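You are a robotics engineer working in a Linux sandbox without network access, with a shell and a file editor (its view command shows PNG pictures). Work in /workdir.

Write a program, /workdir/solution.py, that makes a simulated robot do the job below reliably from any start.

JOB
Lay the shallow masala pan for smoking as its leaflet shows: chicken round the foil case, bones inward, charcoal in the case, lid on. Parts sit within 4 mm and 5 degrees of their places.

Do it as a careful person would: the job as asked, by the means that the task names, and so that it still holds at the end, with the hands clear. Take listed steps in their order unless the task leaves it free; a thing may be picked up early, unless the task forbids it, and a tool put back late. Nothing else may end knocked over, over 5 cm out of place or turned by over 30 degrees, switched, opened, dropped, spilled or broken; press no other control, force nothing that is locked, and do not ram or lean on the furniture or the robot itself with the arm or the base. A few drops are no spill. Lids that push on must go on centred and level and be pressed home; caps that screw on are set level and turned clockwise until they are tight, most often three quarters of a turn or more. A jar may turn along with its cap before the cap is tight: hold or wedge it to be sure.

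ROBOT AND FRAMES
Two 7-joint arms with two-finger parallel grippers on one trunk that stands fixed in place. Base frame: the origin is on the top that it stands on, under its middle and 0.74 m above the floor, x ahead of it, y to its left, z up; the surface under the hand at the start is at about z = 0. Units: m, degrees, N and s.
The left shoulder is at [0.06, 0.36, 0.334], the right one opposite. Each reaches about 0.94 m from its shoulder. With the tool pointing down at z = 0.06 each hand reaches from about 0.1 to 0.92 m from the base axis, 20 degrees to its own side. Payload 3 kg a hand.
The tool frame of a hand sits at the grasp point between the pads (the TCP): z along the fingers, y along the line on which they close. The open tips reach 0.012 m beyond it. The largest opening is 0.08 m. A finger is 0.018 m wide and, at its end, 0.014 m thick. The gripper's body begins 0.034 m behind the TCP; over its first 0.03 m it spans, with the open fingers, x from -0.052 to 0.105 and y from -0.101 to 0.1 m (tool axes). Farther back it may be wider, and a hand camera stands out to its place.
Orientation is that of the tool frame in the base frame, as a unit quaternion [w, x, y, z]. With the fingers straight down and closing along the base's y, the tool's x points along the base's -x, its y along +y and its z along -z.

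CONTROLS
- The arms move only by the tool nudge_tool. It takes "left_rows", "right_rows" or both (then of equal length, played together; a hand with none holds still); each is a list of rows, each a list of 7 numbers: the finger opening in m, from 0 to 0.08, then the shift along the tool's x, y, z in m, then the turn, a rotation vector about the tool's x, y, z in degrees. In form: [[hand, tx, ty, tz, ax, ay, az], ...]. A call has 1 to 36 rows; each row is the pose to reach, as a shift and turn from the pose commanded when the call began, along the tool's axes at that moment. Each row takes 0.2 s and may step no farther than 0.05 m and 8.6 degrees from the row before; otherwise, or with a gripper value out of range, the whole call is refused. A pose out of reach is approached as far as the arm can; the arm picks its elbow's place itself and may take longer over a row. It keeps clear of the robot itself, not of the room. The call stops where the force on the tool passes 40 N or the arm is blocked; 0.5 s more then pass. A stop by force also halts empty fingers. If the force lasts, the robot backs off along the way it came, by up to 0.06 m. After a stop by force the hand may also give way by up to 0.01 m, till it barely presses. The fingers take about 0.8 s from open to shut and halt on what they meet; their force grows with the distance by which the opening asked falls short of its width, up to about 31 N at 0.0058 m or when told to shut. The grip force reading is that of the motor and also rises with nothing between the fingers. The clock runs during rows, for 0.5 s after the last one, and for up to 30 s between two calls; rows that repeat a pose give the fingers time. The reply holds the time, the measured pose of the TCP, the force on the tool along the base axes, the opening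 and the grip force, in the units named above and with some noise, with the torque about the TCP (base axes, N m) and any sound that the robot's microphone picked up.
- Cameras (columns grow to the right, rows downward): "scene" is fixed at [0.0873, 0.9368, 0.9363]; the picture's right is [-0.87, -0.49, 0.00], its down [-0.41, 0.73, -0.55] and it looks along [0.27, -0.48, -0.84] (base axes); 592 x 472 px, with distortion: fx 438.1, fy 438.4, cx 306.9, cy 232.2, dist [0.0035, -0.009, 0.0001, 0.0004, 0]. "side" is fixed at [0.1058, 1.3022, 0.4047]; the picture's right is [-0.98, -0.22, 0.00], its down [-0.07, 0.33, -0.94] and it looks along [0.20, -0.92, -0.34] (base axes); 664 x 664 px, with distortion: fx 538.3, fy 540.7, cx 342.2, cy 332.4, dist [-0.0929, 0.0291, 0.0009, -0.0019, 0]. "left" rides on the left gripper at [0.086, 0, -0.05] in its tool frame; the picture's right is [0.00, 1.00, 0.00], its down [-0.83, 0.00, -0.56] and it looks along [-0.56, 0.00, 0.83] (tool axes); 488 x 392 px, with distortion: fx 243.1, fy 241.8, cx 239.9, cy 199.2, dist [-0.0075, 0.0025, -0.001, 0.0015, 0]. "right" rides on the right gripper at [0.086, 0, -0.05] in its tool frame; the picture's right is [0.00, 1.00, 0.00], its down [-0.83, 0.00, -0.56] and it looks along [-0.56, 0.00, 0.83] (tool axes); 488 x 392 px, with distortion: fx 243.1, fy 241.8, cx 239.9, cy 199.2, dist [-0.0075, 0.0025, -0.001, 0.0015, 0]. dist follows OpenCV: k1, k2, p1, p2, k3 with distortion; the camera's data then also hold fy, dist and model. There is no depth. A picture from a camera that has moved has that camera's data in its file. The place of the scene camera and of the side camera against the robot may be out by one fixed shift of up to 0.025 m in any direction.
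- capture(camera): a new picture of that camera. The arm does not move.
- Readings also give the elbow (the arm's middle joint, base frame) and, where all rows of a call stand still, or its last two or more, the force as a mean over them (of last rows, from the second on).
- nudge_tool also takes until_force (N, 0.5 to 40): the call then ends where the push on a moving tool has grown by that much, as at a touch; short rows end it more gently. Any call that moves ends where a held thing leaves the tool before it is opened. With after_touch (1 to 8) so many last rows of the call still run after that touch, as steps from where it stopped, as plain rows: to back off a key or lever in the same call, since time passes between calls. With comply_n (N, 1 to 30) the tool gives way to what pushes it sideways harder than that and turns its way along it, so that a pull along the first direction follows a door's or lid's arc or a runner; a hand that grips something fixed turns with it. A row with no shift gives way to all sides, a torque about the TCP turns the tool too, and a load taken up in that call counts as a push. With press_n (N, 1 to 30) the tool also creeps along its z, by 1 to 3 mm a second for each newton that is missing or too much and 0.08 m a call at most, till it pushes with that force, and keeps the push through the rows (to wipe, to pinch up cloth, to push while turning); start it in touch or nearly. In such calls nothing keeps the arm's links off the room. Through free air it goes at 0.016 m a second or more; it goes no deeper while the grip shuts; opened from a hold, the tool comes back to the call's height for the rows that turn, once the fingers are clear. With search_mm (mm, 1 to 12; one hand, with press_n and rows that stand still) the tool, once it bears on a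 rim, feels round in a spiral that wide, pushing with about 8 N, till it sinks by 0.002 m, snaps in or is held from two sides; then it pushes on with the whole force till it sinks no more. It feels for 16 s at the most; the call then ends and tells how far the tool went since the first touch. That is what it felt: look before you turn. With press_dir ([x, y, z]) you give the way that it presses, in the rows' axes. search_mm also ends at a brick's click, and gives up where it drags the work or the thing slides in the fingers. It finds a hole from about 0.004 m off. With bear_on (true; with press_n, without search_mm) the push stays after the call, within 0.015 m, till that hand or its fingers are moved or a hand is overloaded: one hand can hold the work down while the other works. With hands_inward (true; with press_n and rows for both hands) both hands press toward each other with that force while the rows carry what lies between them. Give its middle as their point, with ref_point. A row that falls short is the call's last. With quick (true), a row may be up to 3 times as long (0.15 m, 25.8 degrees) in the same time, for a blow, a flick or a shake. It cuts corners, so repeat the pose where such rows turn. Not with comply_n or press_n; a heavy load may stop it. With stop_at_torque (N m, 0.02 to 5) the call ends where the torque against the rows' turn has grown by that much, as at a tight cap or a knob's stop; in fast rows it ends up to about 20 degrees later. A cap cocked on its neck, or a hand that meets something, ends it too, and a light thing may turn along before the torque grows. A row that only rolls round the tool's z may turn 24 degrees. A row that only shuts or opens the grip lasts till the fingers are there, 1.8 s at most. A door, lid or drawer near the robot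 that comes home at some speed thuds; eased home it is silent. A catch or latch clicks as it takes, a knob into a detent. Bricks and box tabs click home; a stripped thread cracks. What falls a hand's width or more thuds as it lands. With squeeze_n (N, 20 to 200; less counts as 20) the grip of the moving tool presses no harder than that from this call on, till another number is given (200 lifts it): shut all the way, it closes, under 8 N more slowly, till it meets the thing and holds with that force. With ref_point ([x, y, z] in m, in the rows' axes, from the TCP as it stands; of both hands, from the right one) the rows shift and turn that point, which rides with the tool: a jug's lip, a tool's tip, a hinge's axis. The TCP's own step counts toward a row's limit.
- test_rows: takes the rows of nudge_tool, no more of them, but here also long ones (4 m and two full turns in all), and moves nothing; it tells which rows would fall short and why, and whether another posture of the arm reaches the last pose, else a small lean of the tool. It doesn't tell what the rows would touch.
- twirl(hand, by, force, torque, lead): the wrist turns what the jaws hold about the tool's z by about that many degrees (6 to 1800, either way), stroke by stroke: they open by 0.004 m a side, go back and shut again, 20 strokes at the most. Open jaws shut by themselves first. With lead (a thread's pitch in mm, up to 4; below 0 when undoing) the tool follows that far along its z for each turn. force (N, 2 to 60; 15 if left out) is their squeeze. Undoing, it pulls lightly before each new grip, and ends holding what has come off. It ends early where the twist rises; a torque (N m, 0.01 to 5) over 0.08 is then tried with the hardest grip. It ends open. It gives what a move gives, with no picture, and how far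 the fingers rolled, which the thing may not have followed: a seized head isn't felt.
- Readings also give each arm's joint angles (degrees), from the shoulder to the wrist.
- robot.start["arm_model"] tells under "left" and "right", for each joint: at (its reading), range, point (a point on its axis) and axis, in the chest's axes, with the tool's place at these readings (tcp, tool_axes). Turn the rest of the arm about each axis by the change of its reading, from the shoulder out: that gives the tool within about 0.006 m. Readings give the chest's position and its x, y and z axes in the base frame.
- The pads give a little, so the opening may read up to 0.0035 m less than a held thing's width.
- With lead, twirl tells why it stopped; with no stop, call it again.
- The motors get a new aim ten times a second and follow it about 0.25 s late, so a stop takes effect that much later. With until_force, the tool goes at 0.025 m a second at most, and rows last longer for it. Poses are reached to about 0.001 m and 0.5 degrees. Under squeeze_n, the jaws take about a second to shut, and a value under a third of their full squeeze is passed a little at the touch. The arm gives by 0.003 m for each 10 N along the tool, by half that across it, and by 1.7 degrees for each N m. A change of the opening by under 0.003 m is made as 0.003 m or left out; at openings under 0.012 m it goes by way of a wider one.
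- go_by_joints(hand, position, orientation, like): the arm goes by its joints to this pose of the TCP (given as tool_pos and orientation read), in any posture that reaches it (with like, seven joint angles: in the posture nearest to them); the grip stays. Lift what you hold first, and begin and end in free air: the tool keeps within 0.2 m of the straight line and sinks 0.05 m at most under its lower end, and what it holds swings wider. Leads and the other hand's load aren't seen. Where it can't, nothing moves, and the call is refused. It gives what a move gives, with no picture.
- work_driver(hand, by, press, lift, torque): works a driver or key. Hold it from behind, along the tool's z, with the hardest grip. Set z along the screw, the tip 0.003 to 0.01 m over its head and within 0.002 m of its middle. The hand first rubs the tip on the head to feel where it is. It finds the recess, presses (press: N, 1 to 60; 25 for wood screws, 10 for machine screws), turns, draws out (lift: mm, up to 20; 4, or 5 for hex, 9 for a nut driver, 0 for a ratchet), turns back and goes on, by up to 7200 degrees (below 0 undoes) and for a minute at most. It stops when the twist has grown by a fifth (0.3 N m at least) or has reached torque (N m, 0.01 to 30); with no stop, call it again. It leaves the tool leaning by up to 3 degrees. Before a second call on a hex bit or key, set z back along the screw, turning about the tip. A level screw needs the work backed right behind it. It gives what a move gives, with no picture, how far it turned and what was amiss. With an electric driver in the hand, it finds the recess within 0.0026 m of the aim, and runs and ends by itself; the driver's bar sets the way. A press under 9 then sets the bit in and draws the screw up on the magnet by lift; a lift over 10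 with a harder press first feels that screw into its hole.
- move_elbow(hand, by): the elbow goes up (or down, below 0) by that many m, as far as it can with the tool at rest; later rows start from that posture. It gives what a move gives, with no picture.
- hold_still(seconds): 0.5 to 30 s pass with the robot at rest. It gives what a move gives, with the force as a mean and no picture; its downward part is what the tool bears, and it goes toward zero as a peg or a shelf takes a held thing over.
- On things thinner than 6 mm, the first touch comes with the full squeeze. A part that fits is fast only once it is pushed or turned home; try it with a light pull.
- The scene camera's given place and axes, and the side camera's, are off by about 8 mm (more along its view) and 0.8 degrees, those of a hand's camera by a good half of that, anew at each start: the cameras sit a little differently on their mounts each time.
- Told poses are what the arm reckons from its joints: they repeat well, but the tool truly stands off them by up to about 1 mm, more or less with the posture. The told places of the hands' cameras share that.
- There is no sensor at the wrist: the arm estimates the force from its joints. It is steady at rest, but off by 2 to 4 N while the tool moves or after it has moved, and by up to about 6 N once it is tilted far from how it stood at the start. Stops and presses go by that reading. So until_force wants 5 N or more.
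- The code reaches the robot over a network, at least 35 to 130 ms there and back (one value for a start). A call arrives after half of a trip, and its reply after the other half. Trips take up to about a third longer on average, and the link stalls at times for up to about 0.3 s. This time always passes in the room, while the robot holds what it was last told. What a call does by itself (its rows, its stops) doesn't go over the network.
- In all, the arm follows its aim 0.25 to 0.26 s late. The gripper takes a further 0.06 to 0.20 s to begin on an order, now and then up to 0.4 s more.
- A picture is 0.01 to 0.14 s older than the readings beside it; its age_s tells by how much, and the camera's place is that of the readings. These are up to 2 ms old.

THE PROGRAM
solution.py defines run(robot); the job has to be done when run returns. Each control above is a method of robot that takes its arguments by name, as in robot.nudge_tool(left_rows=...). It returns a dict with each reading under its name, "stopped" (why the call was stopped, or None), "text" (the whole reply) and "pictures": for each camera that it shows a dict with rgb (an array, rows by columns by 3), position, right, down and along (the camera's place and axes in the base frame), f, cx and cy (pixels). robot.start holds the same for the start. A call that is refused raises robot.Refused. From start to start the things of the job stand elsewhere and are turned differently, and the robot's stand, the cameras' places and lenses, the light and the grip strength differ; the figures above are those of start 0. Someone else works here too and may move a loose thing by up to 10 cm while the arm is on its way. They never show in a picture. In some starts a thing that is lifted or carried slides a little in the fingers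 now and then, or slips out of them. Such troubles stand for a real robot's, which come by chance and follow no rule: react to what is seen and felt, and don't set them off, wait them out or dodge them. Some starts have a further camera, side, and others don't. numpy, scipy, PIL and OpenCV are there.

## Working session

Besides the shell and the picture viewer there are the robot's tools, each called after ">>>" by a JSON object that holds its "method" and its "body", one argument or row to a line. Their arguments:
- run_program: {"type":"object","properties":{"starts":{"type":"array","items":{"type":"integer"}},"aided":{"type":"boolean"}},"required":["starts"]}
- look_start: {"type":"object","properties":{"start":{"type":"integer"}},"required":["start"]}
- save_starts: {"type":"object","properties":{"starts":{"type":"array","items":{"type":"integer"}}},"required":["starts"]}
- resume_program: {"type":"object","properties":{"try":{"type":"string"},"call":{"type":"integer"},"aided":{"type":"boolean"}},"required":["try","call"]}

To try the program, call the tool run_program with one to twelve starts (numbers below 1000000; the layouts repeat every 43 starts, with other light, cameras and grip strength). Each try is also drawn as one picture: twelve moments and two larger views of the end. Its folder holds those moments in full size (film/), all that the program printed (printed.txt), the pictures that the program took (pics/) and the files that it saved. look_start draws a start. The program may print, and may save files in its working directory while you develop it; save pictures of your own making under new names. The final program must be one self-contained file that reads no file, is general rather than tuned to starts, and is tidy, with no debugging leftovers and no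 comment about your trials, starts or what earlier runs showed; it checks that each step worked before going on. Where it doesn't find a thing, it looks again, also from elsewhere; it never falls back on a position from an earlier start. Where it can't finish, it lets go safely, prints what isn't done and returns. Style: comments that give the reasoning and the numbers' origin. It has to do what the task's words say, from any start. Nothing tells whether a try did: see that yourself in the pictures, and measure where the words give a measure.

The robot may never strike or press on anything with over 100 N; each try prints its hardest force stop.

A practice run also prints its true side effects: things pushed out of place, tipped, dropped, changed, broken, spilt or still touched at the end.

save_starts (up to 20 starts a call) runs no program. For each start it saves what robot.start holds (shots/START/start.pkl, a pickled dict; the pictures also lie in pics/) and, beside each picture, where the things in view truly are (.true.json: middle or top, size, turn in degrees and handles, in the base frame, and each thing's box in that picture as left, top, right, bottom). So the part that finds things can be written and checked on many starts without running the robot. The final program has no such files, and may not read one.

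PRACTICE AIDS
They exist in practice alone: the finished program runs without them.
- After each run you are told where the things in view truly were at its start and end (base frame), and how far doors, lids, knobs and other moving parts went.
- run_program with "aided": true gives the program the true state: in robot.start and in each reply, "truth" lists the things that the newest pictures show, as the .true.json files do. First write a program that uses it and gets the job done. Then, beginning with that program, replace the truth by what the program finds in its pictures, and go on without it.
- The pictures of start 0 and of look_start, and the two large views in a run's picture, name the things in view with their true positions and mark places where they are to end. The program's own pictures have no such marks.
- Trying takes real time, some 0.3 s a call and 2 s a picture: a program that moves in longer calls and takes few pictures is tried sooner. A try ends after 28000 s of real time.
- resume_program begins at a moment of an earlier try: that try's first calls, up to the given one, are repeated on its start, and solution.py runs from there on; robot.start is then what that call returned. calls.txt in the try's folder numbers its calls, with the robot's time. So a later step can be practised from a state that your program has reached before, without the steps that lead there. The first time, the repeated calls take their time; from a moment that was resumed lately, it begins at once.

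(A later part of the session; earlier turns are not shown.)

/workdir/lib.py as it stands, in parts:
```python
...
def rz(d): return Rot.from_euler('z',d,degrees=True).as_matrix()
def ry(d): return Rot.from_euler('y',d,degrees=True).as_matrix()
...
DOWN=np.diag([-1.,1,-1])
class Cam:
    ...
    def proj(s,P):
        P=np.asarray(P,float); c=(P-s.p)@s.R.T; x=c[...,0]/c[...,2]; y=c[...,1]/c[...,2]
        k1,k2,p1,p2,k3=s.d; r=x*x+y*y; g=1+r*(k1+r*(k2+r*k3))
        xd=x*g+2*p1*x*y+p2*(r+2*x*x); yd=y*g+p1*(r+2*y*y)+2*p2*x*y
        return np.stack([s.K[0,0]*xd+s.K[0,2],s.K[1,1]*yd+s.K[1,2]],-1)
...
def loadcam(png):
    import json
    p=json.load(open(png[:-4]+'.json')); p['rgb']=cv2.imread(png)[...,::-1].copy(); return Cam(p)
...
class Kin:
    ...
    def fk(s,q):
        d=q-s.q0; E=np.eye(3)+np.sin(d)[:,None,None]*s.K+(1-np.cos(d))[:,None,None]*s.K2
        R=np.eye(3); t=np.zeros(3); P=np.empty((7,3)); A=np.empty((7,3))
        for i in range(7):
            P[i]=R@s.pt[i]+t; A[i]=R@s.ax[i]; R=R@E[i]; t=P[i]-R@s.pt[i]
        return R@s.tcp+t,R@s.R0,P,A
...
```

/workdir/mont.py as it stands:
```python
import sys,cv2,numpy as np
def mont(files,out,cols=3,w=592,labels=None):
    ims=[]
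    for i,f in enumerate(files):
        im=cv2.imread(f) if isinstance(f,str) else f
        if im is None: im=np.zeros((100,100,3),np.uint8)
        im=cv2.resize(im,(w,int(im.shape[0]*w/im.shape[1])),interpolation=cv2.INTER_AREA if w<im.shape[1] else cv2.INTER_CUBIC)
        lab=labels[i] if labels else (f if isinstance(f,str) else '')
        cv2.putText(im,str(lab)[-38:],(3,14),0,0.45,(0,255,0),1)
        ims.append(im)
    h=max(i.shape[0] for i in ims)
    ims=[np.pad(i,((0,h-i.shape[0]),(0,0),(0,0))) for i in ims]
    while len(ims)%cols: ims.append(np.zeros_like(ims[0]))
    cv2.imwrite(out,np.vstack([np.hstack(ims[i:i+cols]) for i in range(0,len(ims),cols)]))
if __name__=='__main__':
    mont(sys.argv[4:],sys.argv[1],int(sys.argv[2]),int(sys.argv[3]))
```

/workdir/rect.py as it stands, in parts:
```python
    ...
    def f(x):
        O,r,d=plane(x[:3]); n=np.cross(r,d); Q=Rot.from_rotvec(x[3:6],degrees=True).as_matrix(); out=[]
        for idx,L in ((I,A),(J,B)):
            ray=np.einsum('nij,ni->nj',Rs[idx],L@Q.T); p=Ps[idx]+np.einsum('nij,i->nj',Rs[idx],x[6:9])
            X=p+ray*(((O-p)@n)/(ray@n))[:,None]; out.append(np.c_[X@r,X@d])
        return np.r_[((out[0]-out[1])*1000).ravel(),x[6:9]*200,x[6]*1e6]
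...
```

```bash
cd /workdir; cut -c1-330 $(ls -d runs/* | tail -1)/printed.txt
```

```text
<class 'list'> [{'name': 'shallow masala pan', 'centre': [0.303, 0.458, 0.038], 'size': [0.334, 0.246, 0.075], 'yaw': -1.0, 'tilt': 0, 'foot_top_z': [0.0, 0.075]}, {'name': 'marinated drumstick', 'centre': [0.227, 0.814, 0.019], 'size': [0.078, 0.035, 0.03], 'yaw': -2.0, 'tilt': 0, 'foot_top_z': [0.004, 0.035]}, {
left go [0.49  0.121 0.2  ] err mm [-0.2  0.2 -0.4] [0. 0. 0.] F [0.7, 0.9, -1.6] w 0.0799 0.0 None [-3.1, 2.3, 32.1, 138.0, -1.9, 40.1, 30.5] []
left go [0.49  0.121 0.06 ] err mm [-1.   0.7 -0.5] [ 0.    0.11 -0.11] F [0.1, 0.5, -1.3] w 0.0799 0.0 None [2.3, 23.8, 23.2, 137.3, -24.6, 22.5, 46.7] []
left go [0.49  0.121 0.024] err mm [-0.7  0.3  0.1] [0. 0. 0.] F [1.2, 0.7, -1.9] w 0.0799 0.0 None [6.2, 29.3, 18.4, 135.4, -28.8, 18.7, 50.0] []
   TRUTH [([0.49, 0.121, 0.015], [0.064, 0.064, 0.029], -113.0, 0, [0.0, 0.029])]
left go [0.49  0.121 0.024] err mm [-0.7  0.3  0.1] [-0.    0.11  0.  ] F [1.3, 0.7, -2.0] w 0.0698 0.0 None [6.2, 29.3, 18.4, 135.4, -28.8, 18.7, 50.0] []
left go [0.49  0.121 0.024] err mm [ 0.1 -0.2  0.3] [-0.    0.11  0.  ] F [0.2, 0.6, -1.8] w 0.0626 18.5 None [6.3, 29.3, 18.4, 135.3, -28.7, 18.8, 50.0] []
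: 18.5
left_joint angles: [6.3, 29.3, 18.4, 135.3, -28.7, 18.8, 50.0]
left_elbow: [0.279, 0.31, 0.5712]
right_tool_pos: [0.6357, 0.0033, 0.3139]
right_orientation: [0.0, 0.0, 1.0, 0.0]
right_ft_force: [0.1, 0.0, -0.4]
right_mean force: [0.06, 0.01, -0.31]
right_torque: [0.09, 0.0, -0.03]
right_grip_width: 0.0799
right_grasp_force: 0.0
right_joint angles: [27.8, 24.5, 5.4, 87.5, -2.4, 68.1, 33.6]
right_elbow: [0.238, -0.257, 0.588]
left joints allow a turn about the tool's z of: [280.0, -130.0]
chest position: [0.0, -0.0001, 0.334]
chest axes: [[1.0, 0.0, 0.0], [0.0, 1.0, 0.0], [0.0, 0.0, 1.0]]
   TRUTH [([0.491, 0.121, 0.015], [0.064, 0.064, 0.029], -113.0, 0, [0.0, 0.029])]
left go [0.49  0.121 0.14 ] err mm [-0.7  0.   0.6] [-0.    0.11  0.  ] F [1.0, 0.1, -2.9] w 0.0626 18.3 None [-3.2, 11.1, 31.3, 139.0, -11.0, 31.9, 37.1] []
   TRUTH [([0.49, 0.121, 0.131], [0.064, 0.064, 0.029], -113.0, 0, [0.116, 0.145])]
left go [0.303 0.458 0.14 ] err mm [-0.1  0.5 -0.2] [-0.11 -0.23  0.11] F [0.1, 0.2, -2.0] w 0.0619 18.0 None [-76.5, -70.3, 80.4, 173.9, 78.6, 71.5, -70.2] []
   TRUTH [([0.302, 0.458, 0.13], [0.064, 0.064, 0.029], -109.0, 1, [0.115, 0.145])]
left go [0.303 0.458 0.06 ] err mm [-0.1 -0.2  0.2] [-0.11  0.23 -0.11] F [0.8, 1.2, -0.8] w 0.0612 18.3 None [-87.4, -65.0, 102.9, 170.3, 98.0, 63.3, -76.8] []
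left go [0.303 0.458 0.024] err mm [0.6 0.  7.8] [ 0.    0.23 -0.11] F [0.6, 0.2, -1.6] w 0.0612 18.3 stopped in row 8 (left hand): the force on the tool changed by as much as was asked; the commanded pose now lies on the row's line, as far along as the tool got [-92.3, -65.2, 110.5, 167.9, 104.4, 61.6, -79.4] []
   TRUTH [([0.301, 0.458, 0.023], [0.064, 0.064, 0.029], -107.0, 0, [0.008, 0.037])]
left go [0.3036 0.458  0.0318] err mm [-0.1 -0.1 -0.1] [0. 0. 0.] F [0.4, -0.1, -2.0] w 0.0799 0.1 None [-92.3, -65.2, 110.5, 167.9, 104.4, 61.7, -79.4] []
left go [0.303 0.458 0.14 ] err mm [-0.9 -0.2  0.6] [ 0.11 -0.11 -0.  ] F [-0.6, 0.1, -2.4] w 0.0799 0.1 None [-77.2, -76.7, 82.5, 173.7, 80.9, 77.6, -70.9] []
   TRUTH [([0.301, 0.458, 0.023], [0.064, 0.064, 0.029], -107.0, 0, [0.008, 0.037])]
left go [0.303 0.458 0.16 ] err mm [-1.  -0.2  0.1] [-0.   -0.23 -0.  ] F [1.6, 0.9, -2.3] w 0.0526 0.0 None [-76.4, -77.9, 77.2, 173.6, 75.9, 79.4, -70.0] []
goj [0.377 0.471 0.16 ] [0.1 0.1 0. ] [-88. -63.  81. 161.  72.  68. -58.] [-87.0, -58.3, 79.5, 161.2, 69.2, 63.4, -56.4] None 26.2
left go [0.3769 0.471  0.16  ] err mm [-0.1 -0.   0. ] [ 0.12 -0.1  -0.24] F [0.4, 0.7, -2.5] w 0.045 0.1 None [-86.9, -58.4, 79.5, 161.3, 69.4, 63.4, -56.4] []
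left go [0.3769 0.471  0.065 ] err mm [-0.7 -0.1 -0.2] [ 0.11  0.01 -0.13] F [-0.4, 1.3, -2.2] w 0.045 0.0 None [-101.0, -54.8, 103.2, 158.5, 87.3, 52.7, -64.5] []
left go [0.3769 0.471  0.015 ] err mm [-0.5 -0.5 26.1] [0.11 0.01 0.33] F [-0.4, 0.0, -2.3] w 0.045 0.0 stopped in row 7 (left hand): the force on the tool passed its limit at 40 N (the readings are from after the stop); the commanded pose is now the measured one [-105.0, -55.9, 109.1, 156.8, 92.0, 51.4, -66.4] []
CONTACT 0.075 0 0 [0.3764, 0.4705, 0.0411] [-0.09, 0.04, -0.05]
   TRUTH [([0.303, 0.458, 0.038], [0.334, 0.246, 0.075], -1.0, 0, [0.0, 0.075]), ([0.227, 0.814, 0.019], [0.078, 0.035, 0.03], -2.0, 0, [0.004, 0.035]), ([0.229, 0.746, 0.019], [0.078, 0.035, 0.03], -2.0, 0, [0.004, 0.035]), ([0.23, 0.678, 0.02], [0.049, 0.04, 0.032], -2.0, 0, [0.004, 0.036]), ([0.325, 0.817, 0.019], [0.078, 0.0
left go [0.3769 0.471  0.16  ] err mm [-0.2  0.1 -0.3] [ 0.01 -0.11 -0.  ] F [1.8, -0.4, -1.6] w 0.045 0.0 None [-86.6, -57.0, 79.2, 161.4, 68.7, 62.1, -55.6] []
left go [0.3769 0.471  0.16  ] err mm [ 0.1  0.2 -0.4] [0. 0. 0.] F [1.7, -0.2, -1.5] w 0.045 0.0 None [-86.7, -57.0, 79.3, 161.3, 68.6, 62.1, -55.6] []
goj [0.377 0.471 0.16 ] [0.3 0.3 0.5] [-129.   70.   98.  160.  -75.   74. -139.] [-129.3, 68.7, 98.5, 160.3, -74.5, 72.9, -139.7] None 37.0
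left go [0.3769 0.471  0.16  ] err mm [-0.2 -0.7  0.3] [ 0.36 -0.2  -0.02] F [-0.8, 0.6, -0.7] w 0.045 0.0 None [-129.4, 68.6, 98.7, 160.7, -75.0, 72.7, -139.3] []
left go [0.3769 0.471  0.065 ] err mm [ 0.1 -0.6 -1. ] [ 0.35 -0.08 -0.02] F [0.3, 0.3, -2.6] w 0.045 0.1 None [-120.3, 66.7, 77.7, 158.4, -92.5, 64.1, -133.8] []
left go [0.3769 0.471  0.015 ] err mm [ 0.4  0.1 25.7] [ 0.13 -0.22 -0.02] F [1.0, 1.2, -0.8] w 0.045 0.0 stopped in row 7 (left hand): the force on the tool changed by as much as was asked; the commanded pose now lies on the row's line, as far along as the tool got [-117.8, 67.7, 72.8, 157.0, -96.9, 62.8, -132.5] []
CONTACT 0.075 0 180 [0.3773, 0.4711, 0.0407] [-0.16, 0.0, -0.03]
   TRUTH [([0.303, 0.458, 0.038], [0.334, 0.246, 0.075], -1.0, 0, [0.0, 0.075]), ([0.227, 0.814, 0.019], [0.078, 0.035, 0.03], -2.0, 0, [0.004, 0.035]), ([0.229, 0.746, 0.019], [0.078, 0.035, 0.03], -2.0, 0, [0.004, 0.035]), ([0.23, 0.678, 0.02], [0.049, 0.04, 0.032], -2.0, 0, [0.004, 0.036]), ([0.325, 0.817, 0.019], [0.078, 0.0
left go [0.3769 0.471  0.16  ] err mm [-0.7 -0.8  0.1] [0.23 0.02 0.  ] F [0.5, 1.2, -2.5] w 0.045 0.1 None [-129.9, 67.1, 98.9, 161.0, -74.3, 71.3, -139.6] []
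left go [0.3769 0.471  0.16  ] err mm [-0.5 -0.7 -0.3] [0.1  0.12 0.  ] F [0.1, 0.9, -2.2] w 0.045 0.1 None [-129.8, 67.1, 98.8, 160.9, -74.3, 71.3, -139.6] []
goj [0.362 0.468 0.16 ] [ -84.9 -133.7  -40.5] [  19.  -21.  -64.  166. -129.    2.  -88.] [-102.0, 42.1, 70.0, 155.7, -5.3, 70.9, -100.3] stopped (left hand): the force on the tool passed its limit at 94 N (the readings are from after the stop); the commanded pose is now the measured one 47.0
left go [0.3621 0.4684 0.16  ] err mm [-19.4 -33.4  -9.7] [-9.34 22.88 17.14] F [-1.4, 0.7, -2.4] w 0.045 0.0 None [-60.5, -41.2, 64.7, 173.6, 64.2, 40.1, -208.6] []
left go [0.3621 0.4684 0.065 ] err mm [-4.1 -5.7 16. ] [-0.08 -0.14 -0.12] F [0.0, -0.3, -1.2] w 0.045 0.0 None [-94.3, -0.2, 80.8, 173.0, 20.3, 1.3, -186.1] []
left go [0.3621 0.4684 0.015 ] err mm [-1.9 -2.2 23.1] [-0.31 -0.2   0.12] F [0.0, 0.8, -1.5] w 0.045 0.0 stopped in row 11 (left hand): the force on the tool changed by as much as was asked; the commanded pose now lies on the row's line, as far along as the tool got [-16.4, 13.8, -12.5, 168.7, -33.2, -9.3, -147.6] []
CONTACT 0.06 30 180 [0.3602, 0.4662, 0.0381] [-0.16, 0.04, -0.38]
   TRUTH [([0.304, 0.457, 0.038], [0.334, 0.246, 0.075], -1.0, 0, [0.0, 0.075]), ([0.227, 0.814, 0.019], [0.078, 0.035, 0.03], -2.0, 0, [0.004, 0.035]), ([0.229, 0.746, 0.019], [0.078, 0.035, 0.03], -2.0, 0, [0.004, 0.035]), ([0.23, 0.678, 0.02], [0.049, 0.04, 0.032], -2.0, 0, [0.004, 0.036]), ([0.325, 0.817, 0.019], [0.078, 0.0
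left go [0.3621 0.4684 0.16  ] err mm [1.  0.1 0. ] [0.44 0.11 0.02] F [2.1, -0.5, -2.8] w 0.045 0.1 None [-58.2, -28.5, 50.6, 170.7, 46.2, 30.2, -203.1] []
left go [0.3621 0.4684 0.16  ] err mm [1.  0.1 0.1] [0.44 0.11 0.02] F [2.0, -0.4, -2.5] w 0.045 0.0 None [-58.2, -28.5, 50.6, 170.7, 46.2, 30.2, -203.1] []
goj [0.377 0.471 0.16 ] [ 0.   0.8 -0.4] [-42. -16.  38. 166. 119.   7.  70.] [-39.1, -15.5, 35.4, 165.8, 120.9, 5.7, 67.9] None 67.9
left go [0.3769 0.471  0.16  ] err mm [-0.1 -1.3  0.6] [-0.03 -0.25 -0.04] F [0.4, -0.7, -1.7] w 0.045 0.0 None [-38.8, -16.0, 35.3, 166.1, 121.2, 6.2, 68.0] []
left go [0.3769 0.471  0.065 ] err mm [ 0.2 -1.4  0.6] [-0.37 -0.17 -0.13] F [0.1, -0.1, -1.6] w 0.045 0.0 None [-15.2, 7.5, -2.2, 157.1, 163.5, 15.1, 9.9] []
left go [0.3769 0.471  0.015 ] err mm [ 0.6 -1.2  8.4] [-0.37 -0.17 -0.13] F [-1.0, 0.5, -0.4] w 0.045 0.0 stopped in row 10 (left hand): the force on the tool changed by as much as was asked; the commanded pose now lies on the row's line, as far along as the tool got [-3.0, 16.8, -13.1, 155.5, 163.5, 22.9, 12.4] []
CONTACT 0.075 30 180 [0.3775, 0.4698, 0.0234] [-0.15, -0.24, -0.02]
   TRUTH [([0.304, 0.457, 0.038], [0.334, 0.246, 0.075], -1.0, 0, [0.0, 0.075]), ([0.227, 0.814, 0.019], [0.078, 0.035, 0.03], -2.0, 0, [0.004, 0.035]), ([0.229, 0.746, 0.019], [0.078, 0.035, 0.03], -2.0, 0, [0.004, 0.035]), ([0.23, 0.678, 0.02], [0.049, 0.04, 0.032], -2.0, 0, [0.004, 0.036]), ([0.325, 0.817, 0.019], [0.078, 0.0
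left go [0.3769 0.471  0.16  ] err mm [-0.6 -0.1  0. ] [0. 0. 0.] F [-0.7, -0.1, -2.5] w 0.045 0.1 None [3.3, -11.5, -15.8, 159.0, 148.1, -2.3, 28.6] []
left go [0.3769 0.471  0.16  ] err mm [-0.4 -0.  -0.2] [0.08 0.01 0.14] F [-0.7, -0.6, -2.3] w 0.045 0.0 None [3.0, -11.4, -15.5, 159.0, 148.3, -2.2, 28.3] []
goj [0.377 0.471 0.16 ] [-0.1  0.1 -0.4] [-39. -18.  29. 167. 147.  14.  37.] [-38.1, -17.4, 27.6, 166.6, 146.5, 13.4, 36.6] None 79.1
left go [0.3769 0.471  0.16  ] err mm [-0.3 -0.   0.6] [ 0.26 -0.01  0.35] F [-1.2, 0.6, -2.5] w 0.045 0.1 None [-38.7, -17.7, 28.4, 166.5, 148.3, 13.2, 35.3] []
left go [0.3769 0.471  0.065 ] err mm [0.7 0.3 0.4] [ 0.39 -0.26  0.39] F [1.3, 0.0, -0.5] w 0.045 0.2 None [-112.7, -25.1, 108.2, 165.7, 158.0, 37.2, 38.9] []
left go [0.3769 0.471  0.015 ] err mm [ 0.4 -0.1  8.3] [ 0.26 -0.01  0.35] F [0.1, -0.5, -1.2] w 0.045 0.1 stopped in row 11 (left hand): the force on the tool passed its limit at 40 N (the readings are from after the stop); the commanded pose is now the measured one [-123.5, -35.7, 123.7, 163.5, 162.8, 45.7, 42.7] []
CONTACT 0.075 40 180 [0.3773, 0.4709, 0.0233] [-0.09, -0.32, 0.05]
   TRUTH [([0.304, 0.457, 0.038], [0.334, 0.246, 0.075], -1.0, 0, [0.0, 0.075]), ([0.227, 0.814, 0.019], [0.078, 0.035, 0.03], -2.0, 0, [0.004, 0.035]), ([0.229, 0.746, 0.019], [0.078, 0.035, 0.03], -2.0, 0, [0.004, 0.035]), ([0.23, 0.678, 0.02], [0.049, 0.04, 0.032], -2.0, 0, [0.004, 0.036]), ([0.325, 0.817, 0.019], [0.078, 0.0
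left go [0.3769 0.471  0.16  ] err mm [-1.   0.7 -0.8] [-0.12  0.1  -0.04] F [-1.0, -0.3, -3.4] w 0.045 0.2 None [-61.6, -27.8, 58.9, 170.3, 136.8, 22.2, 59.7] []
```

```bash
cd /workdir; ls runs/007_start1/film; python3 mont.py v/a.png 3 500 $(ls runs/007_start1/pics/*scene.png | sed -n 2,6p) $(ls runs/007_start1/pics/*left.png | sed -n 4p)
```

```text
00_0s.png
01_13s.png
02_18s.png
03_28s.png
04_30s.png
05_41s.png
06_47s.png
07_57s.png
08_68s.png
09_75s.png
10_80s.png
11_87s.png
```

View /workdir/v/a.png

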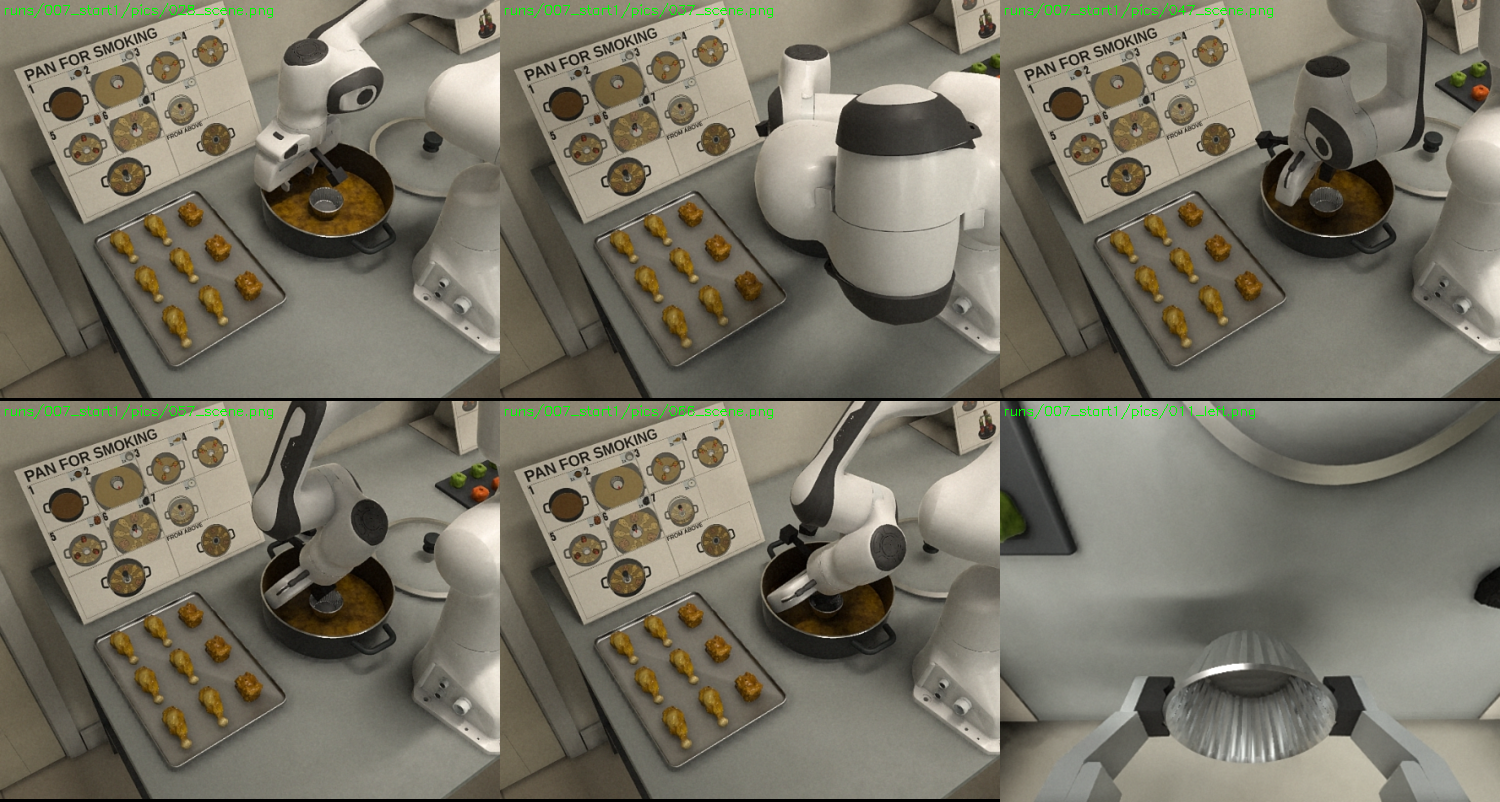

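View /workdir/runs/007_start1/film/06_47s.png

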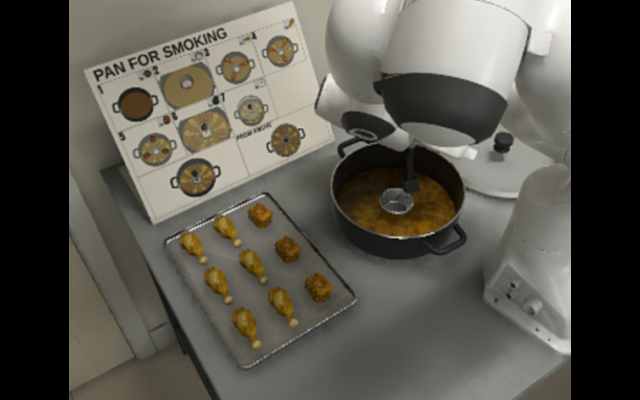

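```bash
cd /workdir; cat > aik.py <<'E'
from lib import *
# closed-form IK of the ideal 7-joint chain, parametrised by the last joint (standard Panda angles)
D1,D3,D5,A4,A7,DT=0.334,0.316,0.384,0.0825,0.088,0.207
def dh(a,d,al,th):
    c,s,ca,sa=np.cos(th),np.sin(th),np.cos(al),np.sin(al)
    return np.array([[c,-s,0,a],[s*ca,c*ca,-sa,-d*sa],[s*sa,c*sa,ca,d*ca],[0,0,0,1]])
def fk_std(q,base):
    T=np.eye(4); T[:3,3]=base; out=[]
    for (a,d,al),th in zip([(0,D1,0),(0,0,-np.pi/2),(0,D3,np.pi/2),(A4,0,np.pi/2),(-A4,D5,-np.pi/2),(0,0,np.pi/2),(A7,0,np.pi/2)],q):
        T=T@dh(a,d,al,th); out.append(T)
    return out
if __name__=='__main__':
    import pickle
    np.set_printoptions(suppress=True,linewidth=200,precision=4)
    st=pickle.load(open('shots/1/start.pkl','rb'))
    for side in ('left','right'):
        K=Kin(st,side); x,R,P,A=K.fk(np.zeros(7)); print(side,x,'\n',R,'\n',np.c_[P,A])
E
python3 aik.py
```

```text
left [-0.0282  0.3599  1.2411] 
 [[ 1.     -0.0004  0.    ]
 [ 0.0004  1.      0.0001]
 [-0.     -0.0001  1.    ]] 
 [[ 0.0599  0.3599  0.334   0.      0.     -1.    ]
 [ 0.0599  0.3599  0.334  -0.0004  1.      0.    ]
 [ 0.0599  0.3599  0.65    0.0001 -0.     -1.    ]
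 [ 0.1424  0.3599  0.6501 -0.0004  1.     -0.    ]
 [ 0.0599  0.3599  1.034  -0.0001 -0.0001 -1.    ]
 [ 0.0599  0.3599  1.034  -0.0004  1.     -0.0001]
 [-0.0282  0.3599  1.141  -0.     -0.0001 -1.    ]]
right [-0.0279 -0.36    1.2411] 
 [[ 1.     -0.0002 -0.0002]
 [ 0.0002  1.      0.0001]
 [ 0.0002 -0.0001  1.    ]] 
 [[ 0.0601 -0.3601  0.334   0.      0.      1.    ]
 [ 0.0601 -0.3601  0.334  -0.0004  1.      0.    ]
 [ 0.0601 -0.3601  0.65    0.     -0.      1.    ]
 [ 0.1426 -0.36    0.6501 -0.0003  1.     -0.    ]
 [ 0.0601 -0.3601  1.034  -0.      0.      1.    ]
 [ 0.0601 -0.3601  1.034  -0.0002  1.     -0.0001]
 [-0.0279 -0.3601  1.1411 -0.0002  0.0001  1.    ]]
```

```bash
cd /workdir; cat > aik.py <<'E'
from lib import *
LIM=np.array([[-164,164],[-99,99],[-164,164],[6,174],[-164,164],[-33,179],[-209,119]],float)
def Rz(a):
    a=np.radians(a); c,s=np.cos(a),np.sin(a); o=np.zeros_like(c)
    return np.moveaxis(np.array([[c,-s,o],[s,c,o],[o,o,o+1]]),(0,1),(-2,-1))
def Ry(a):
    a=np.radians(a); c,s=np.cos(a),np.sin(a); o=np.zeros_like(c)
    return np.moveaxis(np.array([[c,o,s],[o,o+1,o],[-s,o,c]]),(0,1),(-2,-1))
UP=np.array([0.0825,0,0.316]); FORE=np.array([-0.0825,0,0.384]); HAND=np.array([-0.088,0,0.207])
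def fk(q,S=np.array([0.06,0.36,0.334]),sg=-1):
    q=np.asarray(q,float)
    R3=Rz(sg*q[...,0])@Ry(q[...,1])@Rz(sg*q[...,2]); R4=R3@Ry(q[...,3]); R6=R4@Rz(sg*q[...,4])@Ry(q[...,5])
    E=S+R3@UP; W=E+R4@FORE
    return W+R6@HAND,R6@Rz(sg*q[...,6]),E,W
def ik(p,R,S=np.array([0.06,0.36,0.334]),sg=-1,step=2):
    q7=np.arange(-208,119,step,dtype=float); R6=R@Rz(-sg*q7); v=p-R6@HAND-S
    lu,lf=np.linalg.norm(UP),np.linalg.norm(FORE)
    with np.errstate(invalid='ignore'):
        q4=np.degrees(np.arccos(((v*v).sum(1)-lu*lu-lf*lf)/(2*lu*lf))+np.arctan2(UP[0],UP[2])-np.arctan2(FORE[0],FORE[2]))
        v4=Ry(-q4)@UP+FORE; v6=np.einsum('nij,ni->nj',R6,v); out=[]
        for s6 in (1,-1):
            q6=np.degrees(s6*np.arccos(v4[:,2]/np.hypot(v6[:,0],v6[:,2]))-np.arctan2(v6[:,0],v6[:,2]))
            w=np.einsum('nij,nj->ni',Ry(q6),v6); q5=np.degrees(np.arctan2(0,v4[:,0])-np.arctan2(w[:,1],w[:,0]))
            R3=R6@Ry(-q6)@Rz(-q5)@Ry(-q4)
            for s2 in (1,-1):
                q1=np.degrees(np.arctan2(s2*R3[:,1,2],s2*R3[:,0,2])); q3=np.degrees(np.arctan2(s2*R3[:,2,1],-s2*R3[:,2,0]))
                out.append(np.c_[sg*q1,s2*np.degrees(np.arccos(R3[:,2,2])),sg*q3,q4,sg*q5,q6,q7])
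    q=np.vstack(out); q=q[np.isfinite(q).all(1)]
    mid=LIM.mean(1); q=(q-mid+180)%360-180+mid
    return q[margin(q)>0]
def margin(q): return np.minimum(q-LIM[:,0],LIM[:,1]-q).min(-1)
if __name__=='__main__':
    np.set_printoptions(suppress=True,linewidth=200,precision=4)
    print(fk([60.9,-69.1,-65.1,156.0,-59.0,80.5,38.7])[0])
    from PIL import Image
    pan=np.array([0.32,0.455,0]); tiles=[]
    for z in (0.026,0.07,0.12):
        im=np.zeros((720,360,3),np.uint8)+40
        for a in range(0,360,2):
            R=rz(a+180)@ry(30)@DOWN; p=pan+rz(a)@[0.078,0,z]
            q=ik(p,R,step=1); m=margin(q); x,Rr,E,W=fk(q); assert len(q)==0 or abs(x-p).max()<1e-6
            u=W-(p-R[:,2]*0.207); ua=(np.degrees(np.arctan2(u[:,1],u[:,0]))%360).astype(int)
            for k in np.argsort(m):
                row=ua[k]+(360 if q[k,5]<0 else 0)*0
                c=(0,min(255,int(60+m[k]*13)),0) if abs(q[k,4])<90 else (min(255,int(60+m[k]*13)),60,0)
                im[int(q[k,6]+209)+30,a:a+2]=c
                im[360+ua[k],a:a+2]=c
        for a in range(10,360,40): im[:,a]//=2; cv2.putText(im,str(a),(a-10,15),0,0.35,(255,255,255),1)
        tiles.append(np.pad(im,((0,0),(0,6),(0,0))))
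    Image.fromarray(np.hstack(tiles)).save('v/a.png')
    for pos in ((0.2,0.73),(0.2,0.8),(0.32,0.75),(0.44,0.82),(0.44,0.68)):
      for z in (0.022,0.12):
        q=ik(np.array([*pos,z]),rz(180)@ry(30)@DOWN,step=4); q=q[(margin(q)>5)&(q[:,1]>0)]
        print(pos,z,len(q)); print(np.c_[q,margin(q)].round().astype(int)[::max(1,len(q)//5)].tolist())
E
python3 aik.py
```

```text
[0.4002 0.4005 0.25  ]
(0.2, 0.73) 0.022 49
[[-104, 39, 8, 132, -115, -27, -160, 6], [-121, 45, 30, 126, -153, -20, -124, 11], [-137, 57, 61, 129, 130, -23, -44, 10], [-109, 25, 35, 148, 76, 16, 28, 26], [-137, 38, 54, 155, 27, 0, 64, 19], [-141, 41, 48, 155, -20, -1, 100, 19]]
(0.2, 0.73) 0.12 6
[[15, 66, -89, 154, 100, 91, 40, 20], [16, 87, -89, 155, 109, 109, 44, 12], [12, 21, -85, 154, 80, 50, 40, 20], [3, 6, -77, 155, 71, 37, 44, 19], [-136, 2, 62, 155, 63, 30, 48, 19], [-158, 8, 83, 156, 57, 26, 52, 6]]
(0.2, 0.8) 0.022 25
[[-14, 51, -61, 137, 100, 68, 32, 37], [-87, 27, 11, 138, 70, 26, 36, 36], [-122, 35, 43, 142, 39, 11, 56, 32], [-132, 40, 47, 144, 13, 7, 76, 30], [-138, 45, 48, 144, -14, 8, 96, 23]]
(0.2, 0.8) 0.12 17
[[4, 83, -88, 142, 108, 106, 44, 16], [-87, 10, 10, 144, 57, 33, 52, 30], [-137, 17, 58, 146, 39, 24, 64, 27], [-148, 24, 67, 148, 22, 20, 76, 16], [-154, 30, 70, 148, 5, 19, 88, 10], [-157, 36, 71, 148, -11, 19, 100, 7]]
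(0.32, 0.75) 0.022 53
[[-148, 80, 61, 137, -96, 34, -196, 13], [-102, 47, 28, 117, -148, -18, -112, 15], [-115, 56, 58, 120, 128, -20, -28, 13], [21, 86, -73, 142, 126, 93, 56, 13], [-112, 41, 51, 143, 44, -3, 64, 30], [-116, 43, 46, 147, -5, -5, 104, 15]]
(0.32, 0.75) 0.12 27
[[-101, 32, 29, 120, -148, -28, -104, 5], [-121, 47, 65, 120, 150, -27, -44, 6], [-153, 67, 74, 144, -77, 33, -200, 9], [-119, 17, 60, 148, 53, 14, 68, 26], [-132, 26, 69, 151, 25, 8, 88, 23], [-137, 31, 69, 152, -2, 7, 108, 11]]
(0.44, 0.82) 0.022 21
[[-16, 46, -38, 116, 95, 44, 56, 53], [-114, 66, 52, 118, -69, 17, -200, 9], [-68, 39, 19, 118, 63, 14, 64, 47], [-84, 43, 33, 122, 39, 6, 80, 39], [-91, 46, 37, 124, 18, 4, 96, 23], [-95, 49, 39, 124, -2, 3, 112, 7]]
(0.44, 0.82) 0.12 17
[[14, 67, -78, 122, 106, 78, 68, 32], [-125, 63, 67, 123, -65, 28, -200, 9], [-47, 24, -5, 123, 64, 28, 72, 47], [-79, 26, 28, 126, 44, 18, 84, 35], [-93, 30, 41, 128, 27, 14, 96, 23], [-101, 34, 47, 129, 10, 12, 108, 11]]
(0.44, 0.68) 0.022 80
[[-132, 87, 64, 135, -111, 39, -172, 12], [-88, 46, 31, 120, -139, -8, -108, 25], [-84, 43, 45, 124, 122, -6, 4, 27], [36, 77, -70, 139, 127, 76, 68, 22], [-98, 54, 60, 135, 67, -21, 52, 12]]
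(0.44, 0.68) 0.12 49
[[-139, 93, 79, 142, -103, 55, -176, 6], [-84, 31, 31, 120, -148, -19, -88, 14], [-101, 42, 66, 123, 133, -21, -8, 12], [43, 82, -85, 144, 119, 88, 76, 17], [-54, 13, 17, 141, 81, 15, 64, 33], [-105, 26, 63, 149, 31, -2, 100, 19]]
```

View /workdir/v/a.png

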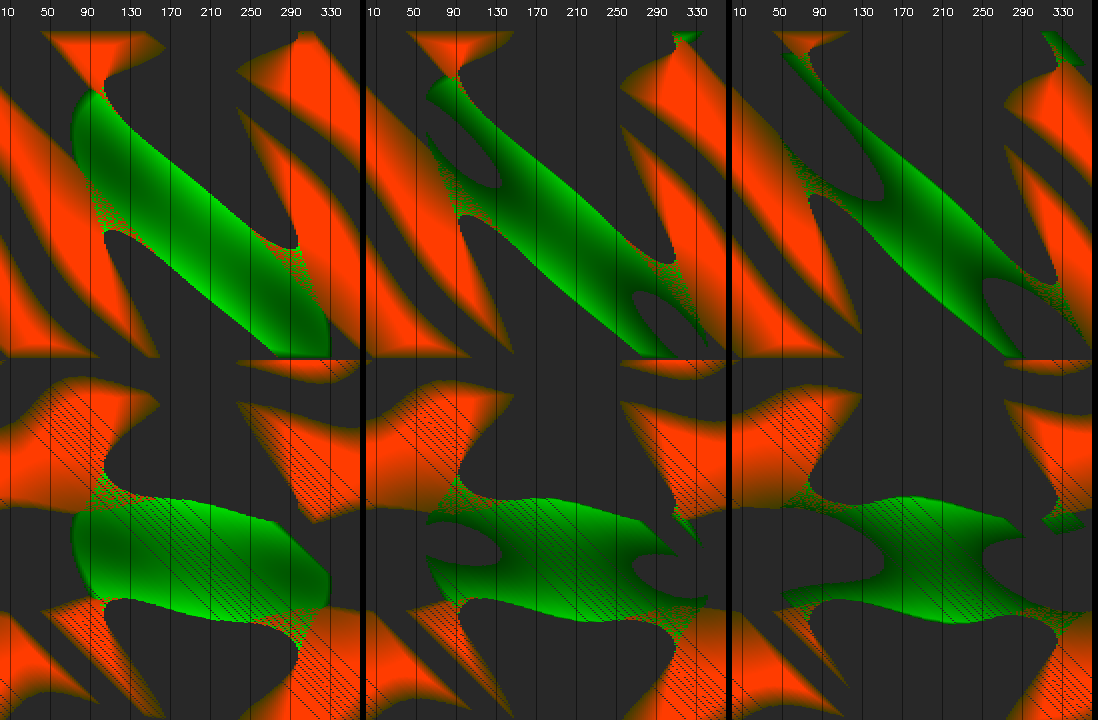

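```bash
cd /workdir; python3 - <<'E'
from lib import *
# triangulate the mast and the wall from the saved pictures
from mont import mont
import pickle
ims=[]
for s,k in ((32,'scene'),(1,'side'),(29,'side')):
    c=loadcam(f'shots/{s}/pics/000_{k}.png'); im=c.rgb[...,::-1].copy()
    for P,Q,col in (([0,0,0],[0,0,0.9],(0,0,255)),([0.74,-0.5,0],[0.74,0.9,0],(0,255,0)),([0.06,0.36,0],[0.06,0.36,0.334],(255,0,0))):
        for t in np.linspace(0,1,31):
            u=c.proj(np.array(P)*(1-t)+np.array(Q)*t)
            if abs(u).max()<2000: cv2.circle(im,tuple(int(x) for x in u),2,col,-1)
    ims.append(im)
mont(ims,'v/a.png',3,560)
for s in (0,2,8,15,17,29,32):
    c=loadcam(f'shots/{s}/pics/000_right.png'); g=cv2.GaussianBlur(c.rgb.astype(float),(0,0),1.5)
    xs=np.arange(0.66,0.80,0.002); uv=c.proj(np.c_[xs,xs*0+c.p[1],xs*0]); v=np.array([g[int(b),int(a)-10:int(a)+10].mean(0) for a,b in uv]); d=v[:,0]-v[:,2]
    print(s,'wall x',xs[np.argmax(np.gradient(d))].round(3))
E
```

```text
0 wall x 0.736
2 wall x 0.736
8 wall x 0.738
15 wall x 0.69
17 wall x 0.726
29 wall x 0.728
32 wall x 0.736
```

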